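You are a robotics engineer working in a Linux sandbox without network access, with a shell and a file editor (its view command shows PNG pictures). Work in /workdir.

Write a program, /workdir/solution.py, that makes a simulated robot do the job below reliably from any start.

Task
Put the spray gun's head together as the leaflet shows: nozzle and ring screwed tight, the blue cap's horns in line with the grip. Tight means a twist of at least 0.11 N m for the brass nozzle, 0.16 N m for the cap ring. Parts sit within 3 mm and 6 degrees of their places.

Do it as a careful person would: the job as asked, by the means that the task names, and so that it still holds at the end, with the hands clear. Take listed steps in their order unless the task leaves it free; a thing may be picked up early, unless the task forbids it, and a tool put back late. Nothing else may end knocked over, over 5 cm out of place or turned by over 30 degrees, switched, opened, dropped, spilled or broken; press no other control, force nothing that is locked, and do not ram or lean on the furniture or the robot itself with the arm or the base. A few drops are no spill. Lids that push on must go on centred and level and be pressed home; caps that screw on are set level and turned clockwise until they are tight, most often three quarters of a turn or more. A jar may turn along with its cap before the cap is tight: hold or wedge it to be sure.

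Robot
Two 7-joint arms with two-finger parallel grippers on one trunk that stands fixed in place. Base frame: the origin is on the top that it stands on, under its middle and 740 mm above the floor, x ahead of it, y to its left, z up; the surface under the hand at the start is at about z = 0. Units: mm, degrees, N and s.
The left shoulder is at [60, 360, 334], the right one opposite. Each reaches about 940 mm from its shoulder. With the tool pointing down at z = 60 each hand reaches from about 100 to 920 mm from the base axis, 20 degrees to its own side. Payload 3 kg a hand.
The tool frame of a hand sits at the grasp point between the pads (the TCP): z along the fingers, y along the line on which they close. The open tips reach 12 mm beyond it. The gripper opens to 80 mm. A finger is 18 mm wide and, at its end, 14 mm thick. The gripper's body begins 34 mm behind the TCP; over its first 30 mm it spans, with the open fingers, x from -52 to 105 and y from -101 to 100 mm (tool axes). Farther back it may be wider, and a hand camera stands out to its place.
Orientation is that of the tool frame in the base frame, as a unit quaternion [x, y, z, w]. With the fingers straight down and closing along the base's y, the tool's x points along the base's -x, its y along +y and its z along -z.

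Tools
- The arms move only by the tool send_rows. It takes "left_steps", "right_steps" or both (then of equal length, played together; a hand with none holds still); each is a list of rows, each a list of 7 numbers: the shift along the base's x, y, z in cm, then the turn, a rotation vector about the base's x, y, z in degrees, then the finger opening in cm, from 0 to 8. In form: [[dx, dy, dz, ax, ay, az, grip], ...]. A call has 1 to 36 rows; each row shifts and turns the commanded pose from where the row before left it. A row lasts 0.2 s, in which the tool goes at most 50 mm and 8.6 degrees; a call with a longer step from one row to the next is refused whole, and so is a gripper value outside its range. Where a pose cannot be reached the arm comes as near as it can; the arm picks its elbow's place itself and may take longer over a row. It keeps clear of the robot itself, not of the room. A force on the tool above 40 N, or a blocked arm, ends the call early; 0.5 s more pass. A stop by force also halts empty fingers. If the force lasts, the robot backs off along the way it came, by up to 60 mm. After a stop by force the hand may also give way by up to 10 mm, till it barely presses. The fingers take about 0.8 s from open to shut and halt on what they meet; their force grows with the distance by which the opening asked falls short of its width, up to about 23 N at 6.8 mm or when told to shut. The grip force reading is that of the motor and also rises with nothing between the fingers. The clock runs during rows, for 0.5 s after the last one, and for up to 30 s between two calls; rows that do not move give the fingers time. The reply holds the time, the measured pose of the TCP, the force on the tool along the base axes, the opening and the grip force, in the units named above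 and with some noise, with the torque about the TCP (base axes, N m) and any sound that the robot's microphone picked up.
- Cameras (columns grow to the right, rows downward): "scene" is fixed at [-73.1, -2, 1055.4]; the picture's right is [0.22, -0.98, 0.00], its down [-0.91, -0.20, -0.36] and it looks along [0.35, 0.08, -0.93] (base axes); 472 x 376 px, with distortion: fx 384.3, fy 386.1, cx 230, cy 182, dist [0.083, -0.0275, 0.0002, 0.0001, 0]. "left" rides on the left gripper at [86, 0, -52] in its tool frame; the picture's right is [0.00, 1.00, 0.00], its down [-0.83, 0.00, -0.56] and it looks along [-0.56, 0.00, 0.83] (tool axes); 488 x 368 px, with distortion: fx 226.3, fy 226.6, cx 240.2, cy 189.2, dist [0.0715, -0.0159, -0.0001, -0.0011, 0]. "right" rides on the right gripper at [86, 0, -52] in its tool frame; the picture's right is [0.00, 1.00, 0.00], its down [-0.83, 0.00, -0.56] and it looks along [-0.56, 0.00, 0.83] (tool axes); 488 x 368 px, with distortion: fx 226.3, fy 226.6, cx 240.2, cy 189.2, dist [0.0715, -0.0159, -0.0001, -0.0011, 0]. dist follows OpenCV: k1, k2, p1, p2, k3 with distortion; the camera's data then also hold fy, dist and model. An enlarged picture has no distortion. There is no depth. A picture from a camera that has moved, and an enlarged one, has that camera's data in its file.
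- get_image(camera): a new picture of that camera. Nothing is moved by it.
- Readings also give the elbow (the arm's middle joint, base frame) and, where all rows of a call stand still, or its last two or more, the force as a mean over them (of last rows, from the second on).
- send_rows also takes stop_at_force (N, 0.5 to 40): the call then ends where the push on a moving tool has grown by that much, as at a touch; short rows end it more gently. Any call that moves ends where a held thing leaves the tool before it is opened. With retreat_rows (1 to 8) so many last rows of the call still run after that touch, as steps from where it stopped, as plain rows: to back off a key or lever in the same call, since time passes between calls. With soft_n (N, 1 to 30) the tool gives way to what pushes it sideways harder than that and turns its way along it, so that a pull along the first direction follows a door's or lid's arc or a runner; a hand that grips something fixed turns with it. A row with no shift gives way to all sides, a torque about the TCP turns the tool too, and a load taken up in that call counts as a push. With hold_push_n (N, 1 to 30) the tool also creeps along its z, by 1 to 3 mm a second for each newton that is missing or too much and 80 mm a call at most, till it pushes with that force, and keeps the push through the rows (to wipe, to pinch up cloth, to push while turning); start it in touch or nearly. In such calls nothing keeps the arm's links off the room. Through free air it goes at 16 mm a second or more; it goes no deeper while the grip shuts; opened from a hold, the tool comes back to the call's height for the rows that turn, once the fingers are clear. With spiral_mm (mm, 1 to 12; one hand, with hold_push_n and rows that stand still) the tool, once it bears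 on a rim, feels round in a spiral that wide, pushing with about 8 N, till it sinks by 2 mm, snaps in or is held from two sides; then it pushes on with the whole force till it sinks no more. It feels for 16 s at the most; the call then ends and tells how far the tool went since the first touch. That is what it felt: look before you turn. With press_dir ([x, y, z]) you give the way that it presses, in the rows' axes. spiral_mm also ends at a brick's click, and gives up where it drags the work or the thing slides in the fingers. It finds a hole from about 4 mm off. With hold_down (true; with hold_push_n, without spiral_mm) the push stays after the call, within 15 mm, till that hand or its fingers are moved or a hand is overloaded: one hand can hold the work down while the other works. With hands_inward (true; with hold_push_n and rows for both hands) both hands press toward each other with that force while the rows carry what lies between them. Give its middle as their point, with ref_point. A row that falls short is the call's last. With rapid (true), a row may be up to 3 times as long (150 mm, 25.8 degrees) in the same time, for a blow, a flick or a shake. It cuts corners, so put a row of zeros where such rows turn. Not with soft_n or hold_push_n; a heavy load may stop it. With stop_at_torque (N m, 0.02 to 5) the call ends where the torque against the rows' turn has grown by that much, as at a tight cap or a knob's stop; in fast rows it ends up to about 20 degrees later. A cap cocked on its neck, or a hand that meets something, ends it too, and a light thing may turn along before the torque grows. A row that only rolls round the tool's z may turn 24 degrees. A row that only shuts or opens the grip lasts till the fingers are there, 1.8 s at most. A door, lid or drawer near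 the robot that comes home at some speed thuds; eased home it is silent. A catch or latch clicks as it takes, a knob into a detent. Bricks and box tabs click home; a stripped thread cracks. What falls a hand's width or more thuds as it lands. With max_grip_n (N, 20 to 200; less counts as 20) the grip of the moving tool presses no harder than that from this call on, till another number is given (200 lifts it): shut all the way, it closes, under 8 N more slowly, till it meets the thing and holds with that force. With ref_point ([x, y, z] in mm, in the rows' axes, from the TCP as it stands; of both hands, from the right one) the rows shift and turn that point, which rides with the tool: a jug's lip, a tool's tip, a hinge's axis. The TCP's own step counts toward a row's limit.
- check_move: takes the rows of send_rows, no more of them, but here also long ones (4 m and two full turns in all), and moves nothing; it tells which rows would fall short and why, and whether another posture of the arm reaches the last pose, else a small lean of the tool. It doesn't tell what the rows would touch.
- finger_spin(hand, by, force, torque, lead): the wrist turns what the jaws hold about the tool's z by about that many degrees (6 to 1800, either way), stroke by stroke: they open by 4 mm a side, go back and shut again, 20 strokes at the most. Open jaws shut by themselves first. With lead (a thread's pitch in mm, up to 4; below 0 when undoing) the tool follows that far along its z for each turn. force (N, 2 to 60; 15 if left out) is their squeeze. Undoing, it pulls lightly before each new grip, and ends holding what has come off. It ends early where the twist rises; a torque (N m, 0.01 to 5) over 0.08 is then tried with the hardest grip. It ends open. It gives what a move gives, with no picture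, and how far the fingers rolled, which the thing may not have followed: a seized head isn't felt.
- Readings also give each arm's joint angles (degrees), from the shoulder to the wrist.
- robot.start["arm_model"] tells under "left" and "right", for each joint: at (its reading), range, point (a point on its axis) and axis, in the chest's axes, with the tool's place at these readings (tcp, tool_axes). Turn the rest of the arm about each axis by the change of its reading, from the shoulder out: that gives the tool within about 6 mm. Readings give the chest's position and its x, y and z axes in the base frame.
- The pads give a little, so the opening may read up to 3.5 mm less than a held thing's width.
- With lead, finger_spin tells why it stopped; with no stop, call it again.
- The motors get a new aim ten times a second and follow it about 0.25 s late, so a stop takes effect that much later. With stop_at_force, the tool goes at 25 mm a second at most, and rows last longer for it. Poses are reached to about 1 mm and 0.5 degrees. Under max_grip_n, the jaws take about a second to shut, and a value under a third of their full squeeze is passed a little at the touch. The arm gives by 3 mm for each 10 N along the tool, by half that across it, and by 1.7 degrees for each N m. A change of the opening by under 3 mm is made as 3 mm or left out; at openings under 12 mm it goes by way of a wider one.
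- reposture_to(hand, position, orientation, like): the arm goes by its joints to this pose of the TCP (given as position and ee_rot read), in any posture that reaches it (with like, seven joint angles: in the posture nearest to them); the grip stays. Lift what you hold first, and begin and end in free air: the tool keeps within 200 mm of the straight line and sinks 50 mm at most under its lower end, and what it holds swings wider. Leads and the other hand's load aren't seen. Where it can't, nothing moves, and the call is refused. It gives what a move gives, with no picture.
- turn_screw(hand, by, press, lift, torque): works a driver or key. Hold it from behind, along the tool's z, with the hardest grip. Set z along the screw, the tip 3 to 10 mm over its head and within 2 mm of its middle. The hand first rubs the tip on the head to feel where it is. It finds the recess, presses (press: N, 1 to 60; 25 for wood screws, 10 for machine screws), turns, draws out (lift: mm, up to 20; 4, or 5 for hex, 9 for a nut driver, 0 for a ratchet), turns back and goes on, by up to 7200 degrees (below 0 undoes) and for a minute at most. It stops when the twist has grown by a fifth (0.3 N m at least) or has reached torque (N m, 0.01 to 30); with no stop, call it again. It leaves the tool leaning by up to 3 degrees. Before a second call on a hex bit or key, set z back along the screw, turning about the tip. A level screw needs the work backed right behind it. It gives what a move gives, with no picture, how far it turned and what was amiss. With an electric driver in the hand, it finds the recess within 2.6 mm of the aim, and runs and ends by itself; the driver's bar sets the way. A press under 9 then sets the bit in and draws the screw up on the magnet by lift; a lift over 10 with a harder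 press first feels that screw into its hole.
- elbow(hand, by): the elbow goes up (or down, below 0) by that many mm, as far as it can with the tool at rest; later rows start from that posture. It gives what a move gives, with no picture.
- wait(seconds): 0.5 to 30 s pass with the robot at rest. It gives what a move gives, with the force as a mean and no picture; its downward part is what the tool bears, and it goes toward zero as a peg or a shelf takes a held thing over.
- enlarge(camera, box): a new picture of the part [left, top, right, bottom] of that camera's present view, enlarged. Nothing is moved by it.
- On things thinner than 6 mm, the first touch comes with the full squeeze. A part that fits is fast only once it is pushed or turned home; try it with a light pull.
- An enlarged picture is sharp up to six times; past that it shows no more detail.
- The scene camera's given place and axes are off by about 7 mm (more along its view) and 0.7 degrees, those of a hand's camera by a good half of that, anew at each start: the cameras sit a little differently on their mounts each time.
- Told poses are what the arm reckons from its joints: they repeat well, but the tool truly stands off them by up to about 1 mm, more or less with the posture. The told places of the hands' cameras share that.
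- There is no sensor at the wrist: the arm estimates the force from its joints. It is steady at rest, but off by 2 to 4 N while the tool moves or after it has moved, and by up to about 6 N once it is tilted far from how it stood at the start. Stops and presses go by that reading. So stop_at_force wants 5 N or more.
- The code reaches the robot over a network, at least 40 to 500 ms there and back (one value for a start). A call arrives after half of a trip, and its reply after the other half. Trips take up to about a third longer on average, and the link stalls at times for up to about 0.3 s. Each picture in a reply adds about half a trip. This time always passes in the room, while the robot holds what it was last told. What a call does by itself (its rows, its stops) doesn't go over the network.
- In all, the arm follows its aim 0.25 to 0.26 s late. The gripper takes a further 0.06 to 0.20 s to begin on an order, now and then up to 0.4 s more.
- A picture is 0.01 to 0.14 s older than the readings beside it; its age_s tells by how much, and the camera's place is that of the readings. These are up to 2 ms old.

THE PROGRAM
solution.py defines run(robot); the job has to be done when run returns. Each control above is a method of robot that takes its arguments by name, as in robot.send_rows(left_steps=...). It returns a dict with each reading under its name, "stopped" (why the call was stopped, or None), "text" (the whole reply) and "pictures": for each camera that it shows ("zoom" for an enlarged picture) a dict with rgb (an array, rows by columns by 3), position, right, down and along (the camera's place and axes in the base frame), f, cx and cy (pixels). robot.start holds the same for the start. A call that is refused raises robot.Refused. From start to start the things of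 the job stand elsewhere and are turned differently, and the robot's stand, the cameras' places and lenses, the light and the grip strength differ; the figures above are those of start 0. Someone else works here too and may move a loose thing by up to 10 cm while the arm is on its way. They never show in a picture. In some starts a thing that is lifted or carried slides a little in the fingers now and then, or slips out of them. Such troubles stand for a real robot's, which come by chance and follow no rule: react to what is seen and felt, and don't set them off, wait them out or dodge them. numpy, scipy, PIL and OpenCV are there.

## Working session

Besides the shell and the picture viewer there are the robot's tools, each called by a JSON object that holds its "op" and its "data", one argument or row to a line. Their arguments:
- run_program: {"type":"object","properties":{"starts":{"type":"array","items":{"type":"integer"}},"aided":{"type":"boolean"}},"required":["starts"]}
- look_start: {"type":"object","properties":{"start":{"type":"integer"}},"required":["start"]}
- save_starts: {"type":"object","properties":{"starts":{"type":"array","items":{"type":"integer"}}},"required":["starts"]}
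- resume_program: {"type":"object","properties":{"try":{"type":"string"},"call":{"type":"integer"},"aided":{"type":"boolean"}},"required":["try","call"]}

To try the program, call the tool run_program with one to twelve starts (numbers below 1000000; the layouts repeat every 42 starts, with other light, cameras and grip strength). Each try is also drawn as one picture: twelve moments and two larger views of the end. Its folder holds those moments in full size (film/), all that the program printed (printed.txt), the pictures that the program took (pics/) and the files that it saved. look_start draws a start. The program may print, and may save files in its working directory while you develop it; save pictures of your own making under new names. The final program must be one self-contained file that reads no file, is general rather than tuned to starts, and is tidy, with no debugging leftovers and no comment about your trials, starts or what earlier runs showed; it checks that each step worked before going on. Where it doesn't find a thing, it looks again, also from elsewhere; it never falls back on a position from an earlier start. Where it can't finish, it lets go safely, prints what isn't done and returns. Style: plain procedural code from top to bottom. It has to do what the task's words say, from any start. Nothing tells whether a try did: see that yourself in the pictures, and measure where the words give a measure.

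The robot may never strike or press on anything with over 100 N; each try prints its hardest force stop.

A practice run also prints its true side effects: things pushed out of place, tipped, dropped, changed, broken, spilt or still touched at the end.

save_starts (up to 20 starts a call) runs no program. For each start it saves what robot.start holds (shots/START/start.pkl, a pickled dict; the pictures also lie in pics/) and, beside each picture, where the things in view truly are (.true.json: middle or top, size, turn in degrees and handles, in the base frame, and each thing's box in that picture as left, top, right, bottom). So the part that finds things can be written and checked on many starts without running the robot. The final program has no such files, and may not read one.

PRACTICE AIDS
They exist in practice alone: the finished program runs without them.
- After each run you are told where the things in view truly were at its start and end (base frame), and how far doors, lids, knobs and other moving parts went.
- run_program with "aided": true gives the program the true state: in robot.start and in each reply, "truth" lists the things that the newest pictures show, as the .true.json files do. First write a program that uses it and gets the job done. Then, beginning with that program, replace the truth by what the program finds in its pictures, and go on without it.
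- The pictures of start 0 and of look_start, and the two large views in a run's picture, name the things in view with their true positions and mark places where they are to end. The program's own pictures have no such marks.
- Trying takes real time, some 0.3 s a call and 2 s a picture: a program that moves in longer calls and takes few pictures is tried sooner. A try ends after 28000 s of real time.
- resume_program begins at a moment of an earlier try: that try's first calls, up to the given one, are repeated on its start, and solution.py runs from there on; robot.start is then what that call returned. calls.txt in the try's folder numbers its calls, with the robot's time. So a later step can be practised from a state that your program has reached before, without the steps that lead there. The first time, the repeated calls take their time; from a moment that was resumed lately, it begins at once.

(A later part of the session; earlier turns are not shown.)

View /workdir/pics/s1.png

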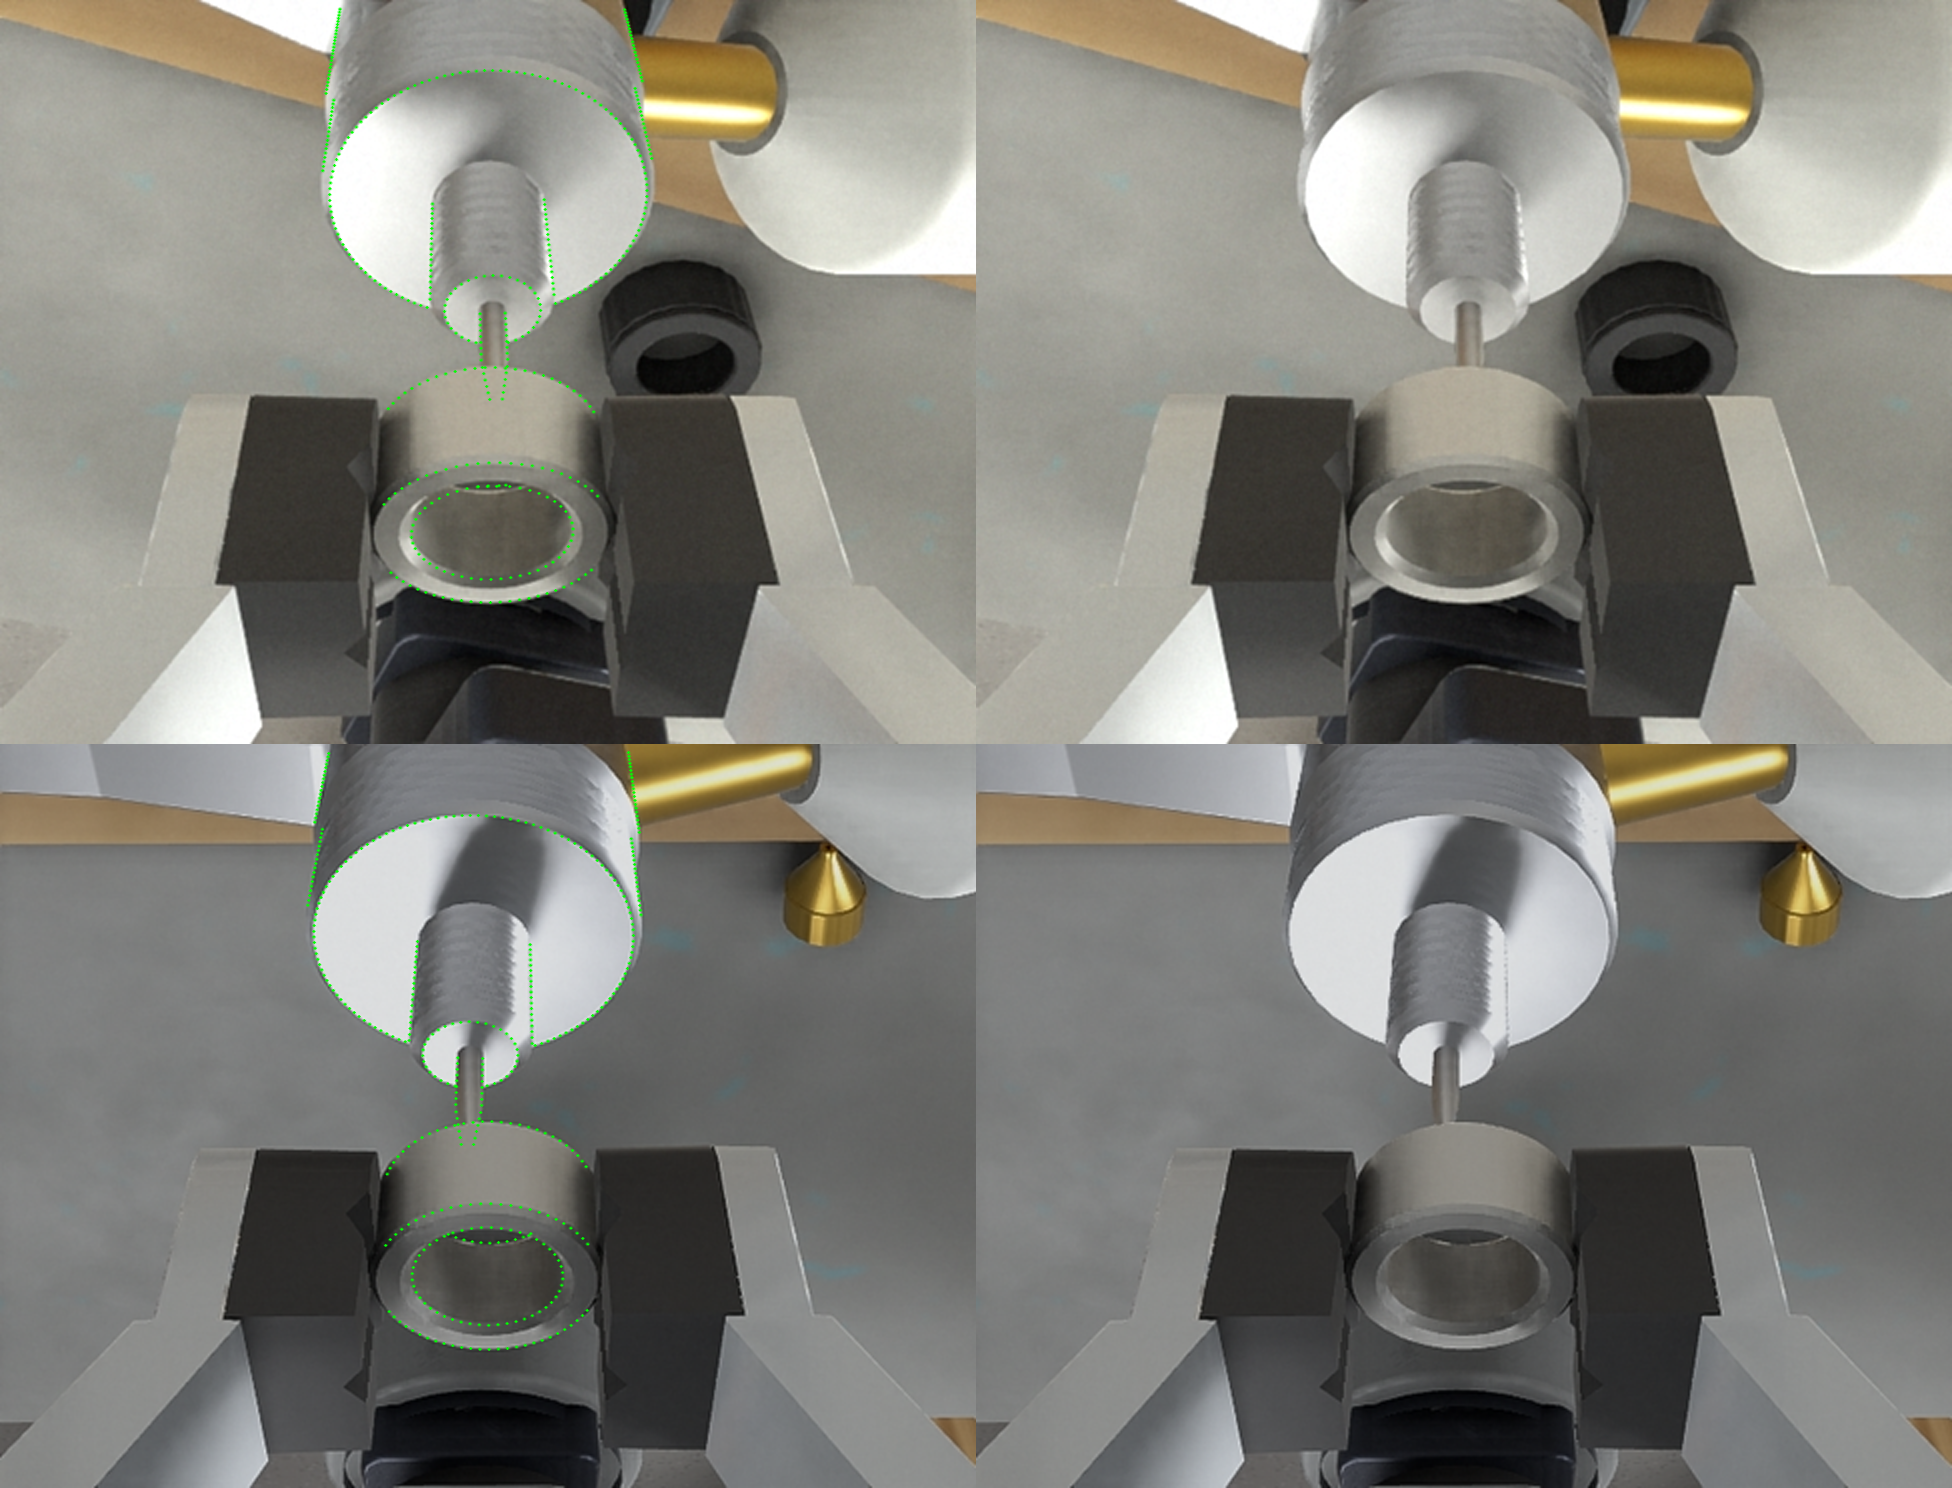

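```bash
cd /workdir && ls && wc -l src/* && cat mk.sh devhead.py && cat src/a_head.py src/b_arm.py
```

```text
__pycache__
am.py
base0.py
devhead.py
dv.py
e.py
e1.py
e2.py
e3.py
e4.py
e5.py
e6.py
e7.py
e8.py
e9.py
ex0.py
lib.py
mk.sh
mont.py
mount0.pkl
pads.pkl
pics
runs
shots
snap.py
solution.py
src
start0
t1.py
t2.py
t3.py
t4.py
tab.py
tr.py
v1.py
v2.py
v3.py
v4.py
v5.py
v6.py
v7.py
v8.py
   75 src/a_head.py
  300 src/b_arm.py
  282 src/c_fit.py
  196 src/d_move.py
  349 src/e_look.py
  203 src/f_plan.py
  173 src/g_job.py
 1578 total
#!/bin/bash
# usage: mk.sh experiment.py  -> dev solution
cd /workdir; cat src/[a-y]_*.py > solution.py; echo "VERBOSE=${2:-True}" >> solution.py; cat $1 >> solution.py; cat devhead.py >> solution.py; python3 -m py_compile solution.py

import pickle as _pk, time as _tm, traceback as _tb
np.set_printoptions(suppress=True,linewidth=220,precision=1)
class Spy:
    """logs calls and pictures"""
    def __init__(s,robot,verbose=True):
        s._r=robot; s.h="right"; s.start=robot.start; s.Refused=robot.Refused; s.log=[]; s.n=0; s.last=robot.start; s.tag=''; s.verbose=verbose; s.w=None; s.t0=_tm.time(); s.truth=None; s.snaps={}
    def __getattr__(s,name):
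        f=getattr(s._r,name)
        def call(**kw):
            try: r=f(**kw)
            except s.Refused as e:
                print(f'  [{s.n}] REFUSED',name,str(e)[:300]); raise
            s.n+=1
            if r.get('truth'): s.truth={t['name']:t for t in r['truth']}
            if r.get('pictures'):
                for c,p in r['pictures'].items():
                    w=s.w
                    s.log.append(dict(n=s.n,tag=s.tag,camera=kw.get('camera'),pic=p,state={k:v for k,v in s.last.items() if k not in('pictures','text','truth')},truth=r.get('truth'),
                        mount=w and dict(w.mount),told_mount=w and dict(w.told_mount),gun=w and w.gun,board=w and w.board,leaflet=w and w.leaflet,parts=w and dict(w.parts),seated=w and dict(w.seated),held=w and dict(w.held),stack=w and (w.stack_top,w.stack_radius),by=_tb.extract_stack()[-4].name))
            elif 't' in r:
                s.last=r
                h=kw.get('hand') or ('left' if 'left_steps' in kw else 'right' if 'right_steps' in kw else getattr(s,'h','right')); s.h=h
                ex=[l for l in r['text'].split('\n') if not l.startswith(('t:','left_','right_','chest','left joints','right joints'))]
                if s.verbose or ex or r['stopped']:
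                    o={k:v for k,v in kw.items() if k not in('left_steps','right_steps','hand','position','orientation','like')}
                    dq=f" dq{np.abs(np.array(r[h+'_joint angles'])-kw['like']).max():.0f}" if 'like' in kw else ''
                    print(f"  [{s.n}] {r['t']} {name[:6]} {h[0]} {o or ''} p{r[h+'_position']} F{r[h+'_contact_force']} T{r[h+'_wrist_torque']} w{r[h+'_width']}/{r[h+'_finger_force']} q{np.round(r[h+'_joint angles']).astype(int).tolist()}{dq}",r['stopped'] or '',ex or '')
            return r
        return call
    def snap(s,w):
        d={k:v for k,v in vars(w).items() if k not in('robot','reading','lens')}
        d['lens']={c:{**{k:v for k,v in p.items() if k!='rgb'},'size':p['rgb'].shape} for c,p in w.lens.items()}
        s.snaps[s.n]=_pk.dumps(d); print('SNAP',s.n,s.last['t'])
    def restore(s,blob,n):
        import base64,zlib
        w=SimpleNamespace(robot=s,reading=s.start,**_pk.loads(zlib.decompress(base64.b64decode(blob)))); s.w=w; s.n=n
        for p in w.lens.values(): p['rgb']=np.zeros(p['size'],np.uint8)
        act(w,'wait',seconds=.5)
        return w
    def save(s):
        _pk.dump(dict(start=s.start,log=s.log,snaps=s.snaps),open('log.pkl','wb')); print('calls',s.n,'pics',len(s.log),'real',round(_tm.time()-s.t0),'cpu',round(_tm.process_time()))
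    def tr(s,*names):
        for n,t in (s.truth or {}).items():
            if any(k in n for k in names): print('     TRUTH',n,t['centre'],'yaw',t['yaw'],'tilt',t['tilt'],t['foot_top_z'])
def run(robot):
    import sys
    spy=Spy(robot,True); out=sys.stdout
    if not VERBOSE: sys.stdout=open('dbg.txt','w',buffering=1)
    try: job(spy)
    except Exception:
        _tb.print_exc(file=sys.stdout); print(_tb.format_exc().split('\n')[-2][:200],file=out)
    finally: spy.save(); sys.stdout=out
"""Assemble the spray gun's head: seal, nozzle, baffle, air cap, cap ring.

Lengths are in mm, angles in degrees. A pose is a pair (position, rotation matrix)
in the base frame. A part's own frame has its origin in the middle of its lower
face and z along its axis.
"""
import itertools
from types import SimpleNamespace

import cv2
import numpy as np
from scipy.sparse.csgraph import dijkstra
from scipy.spatial import ConvexHull
from scipy.spatial.transform import Rotation

HANDS = ("left", "right")
ORDER = ("seal", "nozzle", "baffle", "cap", "ring")
# How high a part's lower face is over the head's face: once it is set on, and once it is home.
SET_ON = {"seal": 0.0, "nozzle": 12.0, "baffle": 0.0, "cap": 9.0, "ring": -1.0}
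HOME = {"seal": 0.0, "nozzle": 9.0, "baffle": 0.0, "cap": 9.0, "ring": -6.0}
EX, EY, EZ = np.eye(3)
DOWN = np.diag([-1.0, 1.0, -1.0])


class Trouble(Exception):
    """The job cannot go on; the text says why."""


class Setback(Exception):
    """A step did not work out and is to be begun again; the text says which."""


# ---------------------------------------------------------------- geometry

def unit(v):
    v = np.asarray(v, float)
    return v / np.maximum(np.linalg.norm(v, axis=-1, keepdims=True), 1e-9)


def turn(rotvec):
    return Rotation.from_rotvec(rotvec, degrees=True).as_matrix()


def rotvec(matrix):
    return Rotation.from_matrix(matrix).as_rotvec(degrees=True)


def angle(a, b):
    return np.degrees(np.arccos(np.clip(np.sum(unit(a) * unit(b), -1), -1, 1)))


def swing(a, b):
    """The shortest rotation that takes direction a to direction b."""
    normal = np.cross(a, b)
    if np.linalg.norm(normal) < 1e-6:
        normal = np.cross(a, [0.6, 0.48, 0.64])
    return turn(unit(normal) * angle(a, b))


def compose(a, b):
    return a[0] + a[1] @ b[0], a[1] @ b[1]


def inverse(a):
    return -a[1].T @ a[0], a[1].T


def shifted(pose, shift):
    return pose[0] + shift, pose[1]


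def leaning(yaw, lean):
    """Fingers down, turned by yaw; a positive lean lowers the camera's side."""
    return turn(EZ * yaw) @ DOWN @ turn(-EY * lean)


# ---------------------------------------------------------------- arm and room model

def box_balls(low, high, radius):
    """Balls (x, y, z, radius) that line the inside of a box."""
    low, high = np.minimum(low, high) + radius, np.maximum(low, high) - radius
    counts = np.ceil((high - low) / (1.8 * radius)).astype(int) + 1
    return np.array([[*(low + (high - low) * np.array(i) / np.maximum(counts - 1, 1)), radius]
                     for i in itertools.product(*map(range, counts))
                     if any(k in (0, n - 1) for k, n in zip(i, counts))])


def line_balls(a, b, radius):
    count = int(np.linalg.norm(np.subtract(b, a)) / radius) + 2
    return np.c_[np.linspace(a, b, count), np.full(count, radius)]


HAND_BALLS = np.vstack([
    box_balls((-32, -102, -100), (32, 102, -35), 13), box_balls((-53, -17, -85), (-30, 17, -41), 9),
    [[94, 0, -64, 23], [0, 75, -125, 32], [0, -75, -125, 32]], line_balls((35, 0, -95), (80, 0, -72), 12),
    line_balls((0, 0, -130), (0, 0, -170), 47)])
PAD_BALLS = box_balls((-9, 0, -5), (9, 14, 12), 3.5)
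SHANK_BALLS = np.vstack([box_balls((-10.5, 12, -37), (10.5, 28, -18), 7), box_balls((-9.5, 8, -20), (9.5, 21, -4), 6)])


def finger_balls(width):
    one = np.vstack([PAD_BALLS, SHANK_BALLS]) + [0, width / 2, 0, 0]
    return np.vstack([one, one * [1, -1, 1, 1]])


def place_balls(balls, position, rotation):
    """Balls carried by one pose or by a stack of poses."""
    centres = balls[:, :3] @ np.swapaxes(rotation, -1, -2) + np.asarray(position)[..., None, :]
    return np.concatenate([centres, np.broadcast_to(balls[:, 3:], centres.shape[:-1] + (1,))], -1)


def make_arm(start, hand):
    """The arm's joints, and balls that cover its links, at the readings of the start."""
    told = start["arm_model"][hand]
    chest, axes = np.array(start["chest position"]), np.array(start["chest axes"]).T
    point = np.array(told["point"]) @ axes.T + chest
    axis = unit(np.array(told["axis"]) @ axes.T)
    tool = np.array(told["tcp"]) @ axes.T + chest, Rotation.from_matrix(axes @ np.array(told["tool_axes"]).T).as_matrix()
    shoulder, elbow, wrist = point[1], point[3], point[4]
    along = axis[4] * np.sign(axis[4] @ (wrist - elbow))
    aside = axis[5]
    links = {
        1: np.vstack([line_balls(shoulder - 65 * axis[1], shoulder + 65 * axis[1], 62),
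                      line_balls(shoulder, point[2] - 60 * unit(point[2] - shoulder), 62)]),
        2: line_balls(elbow - 55 * axis[3], elbow + 55 * axis[3], 58),
        4: np.vstack([line_balls(wrist - 350 * along, wrist - 210 * along, 58),
                      line_balls(wrist - 190 * along + 65 * aside, wrist + 85 * aside, 42),
                      line_balls(wrist, wrist + 45 * aside, 55)]),
        5: line_balls(tool[0] - 190 * tool[1][:, 2], tool[0] - 245 * tool[1][:, 2], 48)}
    return SimpleNamespace(at=np.array(told["at"]), range=np.array(told["range"]), point=point, axis=axis,
                           tool=tool, links=links, foot=shoulder * [1, 1, 0])


def joint_motions(arm, joints):
    """How each link is displaced at these joint angles (a stack of them)."""
    position, rotation = np.zeros((len(joints), 3)), np.tile(np.eye(3), (len(joints), 1, 1))
    motions = []
    for j in range(7):
        step = turn((joints[:, j, None] - arm.at[j]) * arm.axis[j])
        position = position + np.einsum("nij,nj->ni", rotation, arm.point[j] - step @ arm.point[j])
        rotation = rotation @ step
        motions.append((position, rotation))
    return motions


def tool_poses(arm, motions):
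    position, rotation = motions[6]
    return position + rotation @ arm.tool[0], rotation @ arm.tool[1]


def solve_joints(arm, positions, rotations, joints, rounds=40, centring=0.25):
    """Damped least squares from the given joints; also tells which poses were reached."""
    joints = np.array(joints, float)
    low, high = arm.range.T + [[3], [-3]]
    for k in range(rounds + 1):
        motions = joint_motions(arm, joints)
        position, rotation = tool_poses(arm, motions)
        error = np.c_[(positions - position) / 300, np.radians(rotvec(rotations @ rotation.transpose(0, 2, 1)))]
        if k == rounds:
            return joints, np.linalg.norm(error, axis=1) < 0.005
        axes = np.stack([m[1] @ a for m, a in zip(motions, arm.axis)], 1)
        points = np.stack([m[0] + m[1] @ p for m, p in zip(motions, arm.point)], 1)
        jacobian_t = np.concatenate([np.cross(axes, position[:, None] - points) / 300, axes], 2)
        jacobian = jacobian_t.transpose(0, 2, 1)
        away = np.clip(1 - (joints - low) / 35, 0, 1) ** 2 - np.clip(1 - (high - joints) / 35, 0, 1) ** 2
        bias = away * (centring if k < rounds - 6 else 0.0)
        wanted = error - np.einsum("nij,nj->ni", jacobian, bias)
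        step = bias + (jacobian_t @ np.linalg.solve(jacobian @ jacobian_t + 0.002 * np.eye(6), wanted[..., None]))[..., 0]
        step *= np.minimum(1, 0.5 / np.maximum(np.abs(step).max(1, keepdims=True), 1e-9))
        joints = np.clip(joints + np.degrees(step), low, high)


def link_balls(arm, motions):
    return np.concatenate([place_balls(balls, *motions[j]) for j, balls in arm.links.items()], 1)


def box_distance(points, low, high):
    over = np.maximum(np.subtract(low, points), points - high)
    return np.linalg.norm(np.maximum(over, 0), axis=-1) + np.minimum(over.max(-1), 0)


def rod_distance(points, a, b, radius):
    """Distance to a flat-ended cylinder from a to b."""
    length = np.linalg.norm(np.subtract(b, a))
    axis = np.subtract(b, a) / length
    offset = points - a
    along = offset @ axis
    radial = np.sqrt(np.maximum(np.sum(offset ** 2, -1) - along ** 2, 0)) - radius
    axial = np.abs(along - length / 2) - length / 2
    return np.hypot(np.maximum(radial, 0), np.maximum(axial, 0)) + np.minimum(np.maximum(radial, axial), 0)


def solids_distance(points, solids):
    """Distance to the nearest of some boxes (low, high) and cylinders (a, b, radius)."""
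    return np.min([(box_distance if len(s) == 2 else rod_distance)(points, *s) for s in solids], 0)


def local(points, pose):
    return (points - pose[0]) @ pose[1]


# The gun's frame: origin in the middle of the head's face, y toward the grip.
HEAD_HEIGHT = 149.0
GUN_SOLIDS = [((0, 0, -130), (0, 0, 0), 19), ((0, 0, -70), (0, 0, -48), 27), ((-9, 15, -62), (9, 107, -26)),
              ((0, 0, -82), (0, 162, -118), 19), ((0, -15, -28), (0, -46, -38), 9), ((0, -44, -37), (0, -62, -42), 22),
              ((0, -60, -41), (0, -114, -58), 30), ((15, -14, -130), (58, 14, -44))]
PLATE = (-50, -60, -HEAD_HEIGHT), (50, 140, -130)
MAST_SOLIDS = [((0, 0, 0), (0, 0, 50), 51), ((-75, -28, 45), (68, 28, 100)), ((-12, 0, 60), (-95, 0, 1000), 20)]
BOARD_SIZE = np.array([230.0, 560.0, 9.0])
# The leaflet's frame: origin in the middle of its lower edge, z up its face, x into it.
LEAFLET_SIZE = np.array([420.0, 297.0])
LEAFLET_LEAN = 27.0


def foot_solids(arm):
    return [(arm.foot, arm.foot + 300 * EZ, 60), (arm.foot, arm.foot + 40 * EZ, 70),
            (arm.foot + [-155, -98, 0], arm.foot + [30, 98, 18]), (arm.foot + [-155, -70, 0], arm.foot + [10, 70, 95])]


def beside_board(w, points):
    """How far the points lie outside the board's outline; below zero within it."""
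    return (np.abs(local(points, w.board)[..., :2]) - BOARD_SIZE[:2] / 2).max(-1)


def ground_level(w, points, margin):
    """The height of the table, the board or the stand's plate under the points, each taken wider by the margin."""
    on_plate = box_distance(local(points, w.gun)[..., :2], PLATE[0][:2], PLATE[1][:2]) < margin
    return np.where(on_plate, HEAD_HEIGHT + PLATE[1][2], np.where(beside_board(w, points) < margin, BOARD_SIZE[2], 0))


def ground_gap(w, balls):
    """Least distance of the balls from the table, the work board and the stand's plate."""
    points = balls[..., :3]
    gap = points[..., 2]
    if w.gun is not None:
        gap = np.min([gap, box_distance(local(points, w.board), -BOARD_SIZE / 2, BOARD_SIZE / 2),
                      box_distance(local(points, w.gun), *PLATE)], 0)
    return (gap - balls[..., 3]).min(-1)


def gun_gap(w, balls):
    if w.gun is None:
        return (balls[..., 2] - balls[..., 3]).min(-1) - 200
    stack = ((0, 0, 0), (0, 0, w.stack_top), w.stack_radius)
    return (solids_distance(local(balls[..., :3], w.gun), GUN_SOLIDS + [stack]) - balls[..., 3]).min(-1)


def room_gap(w, balls):
    """Least distance of the balls from the mast, the leaflet and the wall behind it."""
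    points = balls[..., :3]
    gap = np.minimum(solids_distance(points, MAST_SOLIDS), points[..., 0] + 330)
    if w.leaflet is None:
        gap = np.minimum(gap, box_distance(points, (380, -900, 0), (900, 900, 275)))
    else:
        half, height = LEAFLET_SIZE[0] / 2 + 10, LEAFLET_SIZE[1] + 8
        gap = np.minimum(gap, box_distance(local(points, w.leaflet), (-3, -half, -150), (200, half, height)))
        gap = np.minimum(gap, w.leaflet[0][0] + 270 - points[..., 0])
    return (gap - balls[..., 3]).min(-1)


def balls_gap(a, b):
    apart = np.sum(a[..., :3] ** 2, -1)[..., None] + np.sum(b[..., :3] ** 2, -1)[..., None, :] \
        - 2 * a[..., :3] @ np.swapaxes(b[..., :3], -1, -2)
    return (np.sqrt(np.maximum(apart, 0)) - a[..., 3:] - b[..., None, :, 3]).min((-1, -2))


def joints_of(w, hand):
    return np.array(w.reading[hand + "_joint angles"])


def other(hand):
    return HANDS[1 - HANDS.index(hand)]


def own_slack(w, hand, joints, extra=None):
    """By how much postures clear the room and the arm itself, beyond the margins kept.

    The balls in extra (fingers, a held part) ride on the tool and are to travel freely.
    """
    arm = w.arms[hand]
    motions = joint_motions(arm, joints)
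    tool = tool_poses(arm, motions)
    links, body = link_balls(arm, motions), place_balls(HAND_BALLS, *tool)
    slack = [ground_gap(w, links) - 20, gun_gap(w, links) - 15, room_gap(w, links) - 12, room_gap(w, body) - 6]
    if extra is not None:
        body = np.concatenate([body, place_balls(extra, *tool)], 1)
        slack += [ground_gap(w, body) - 45, gun_gap(w, body) - 14, room_gap(w, body) - 14]
    front = np.concatenate([links[:, -len(arm.links[5]) - 3:], body], 1)
    feet = foot_solids(arm) + foot_solids(w.arms[other(hand)])
    slack.append((solids_distance(front[..., :3], feet) - front[..., 3]).min(-1) - 15)
    slack.append(balls_gap(front, links[:, :len(arm.links[1])]) - 22)
    return np.min(slack, 0)


def partner_slack(w, hand, joints, partner_joints):
    balls = [np.concatenate([link_balls(arm, motions), place_balls(HAND_BALLS[::3], *tool_poses(arm, motions))], 1)
             for arm, stack in ((w.arms[hand], joints), (w.arms[other(hand)], partner_joints[None]))
             for motions in [joint_motions(arm, stack)]]
    return balls_gap(balls[0], balls[1][0]) - 28


def posture_slack(w, hand, joints, extra=None):
    return np.minimum(own_slack(w, hand, joints, extra), partner_slack(w, hand, joints, joints_of(w, other(hand))))


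def limit_margin(arm, joints):
    return np.minimum(joints - arm.range[:, 0], arm.range[:, 1] - joints)


REST_POSTURES = np.array([[-40.0, -30, 0, 125, 0, 85, -40], [-100, -20, 0, 135, 0, 65, -40], [-5, -40, 0, 125, 0, 95, -40]])


def postures(w, hand, poses):
    """Several tries at joint angles for each pose: joints, the pose's index, a cost."""
    arm = w.arms[hand]
    inward = -np.sign(arm.foot[1])
    seeds, owners = [], []
    for index, (position, rotation) in enumerate(poses):
        wrist = position - 207 * rotation[:, 2] - arm.foot
        heading = inward * np.degrees(np.arctan2(wrist[1], wrist[0]))
        for swivel, roll in itertools.product((-55, 0, 55), (-130, 30)):
            seeds.append([heading - swivel, 10 if np.hypot(*wrist[:2]) > 450 else -20, swivel, 125, 0, 60, roll])
            owners.append(index)
    owners = np.array(owners)
    positions, rotations = np.array([p[0] for p in poses]), np.array([p[1] for p in poses])
    joints, reached = solve_joints(arm, positions[owners], rotations[owners], seeds)
    joints, owners = joints[reached], owners[reached]
    tight = np.clip(1 - limit_margin(arm, joints) / 30, 0, 1) ** 2
    return joints, owners, 10 * tight.sum(1) + np.abs(joints[:, [2, 4]]).sum(1) / 60


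def way_is_free(w, hand, a, b, extra):
    count = int(np.abs(b - a).max() / 2.5) + 2
    slack = posture_slack(w, hand, np.linspace(a, b, count), extra)
    # An end that lies inside the margins may be left, as long as the way only gets freer from there.
    way = np.abs(b - a).max() * np.linspace(0, 1, count)
    needed = np.minimum(0, np.minimum(slack[0] - 2 + 0.5 * way, slack[-1] - 2 + 0.5 * way[::-1]))
    return bool(np.all(slack >= needed))


def joint_route(w, hand, goal, extra):
    """Postures that lead from the present one to the goal, straight between them."""
    arm, start = w.arms[hand], joints_of(w, hand)
    if way_is_free(w, hand, start, goal, extra):
        return [goal]
    nodes = [start, goal]
    position, rotation = tool_poses(arm, joint_motions(arm, np.array(nodes)))
    for height in (0.0, 260.0, 340.0, 420.0):
        raised = np.c_[position[:, :2], np.maximum(position[:, 2] + 50, height)]
        joints, reached = solve_joints(arm, raised, rotation, nodes[:2], 15)
        nodes += list(joints[reached])
    for end in (start, goal):
        nodes += [np.r_[end[0] + 0.7 * end[2], -20, 0, 115, 0, 85, end[6]]]
    spread = np.random.default_rng(0).normal(size=(60, 7)) * [25, 15, 20, 15, 20, 20, 20]
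    nodes += list(np.clip(np.linspace(nodes[-2], nodes[-1], 60) + spread, *(arm.range.T + [[8], [-8]])))
    nodes = np.array(nodes)
    nodes = nodes[np.r_[True, True, posture_slack(w, hand, nodes[2:], extra) > 0]]
    length = np.linalg.norm((nodes[:, None] - nodes) * [1, 1, 1, 1, 0.5, 0.5, 0.2], axis=2) + 15
    checked = set()
    for _ in range(150):
        total, before = dijkstra(np.where(np.isfinite(length), length, 0), indices=1, return_predecessors=True)
        if not np.isfinite(total[0]):
            break
        route = [0]
        while route[-1] != 1:
            route.append(before[route[-1]])
        for leg in zip(route, route[1:]):
            if leg not in checked and not way_is_free(w, hand, nodes[leg[0]], nodes[leg[1]], extra):
                length[leg] = length[leg[::-1]] = np.inf
                break
            checked.add(leg)
        else:
            return list(nodes[route[1:]])
    return None
```

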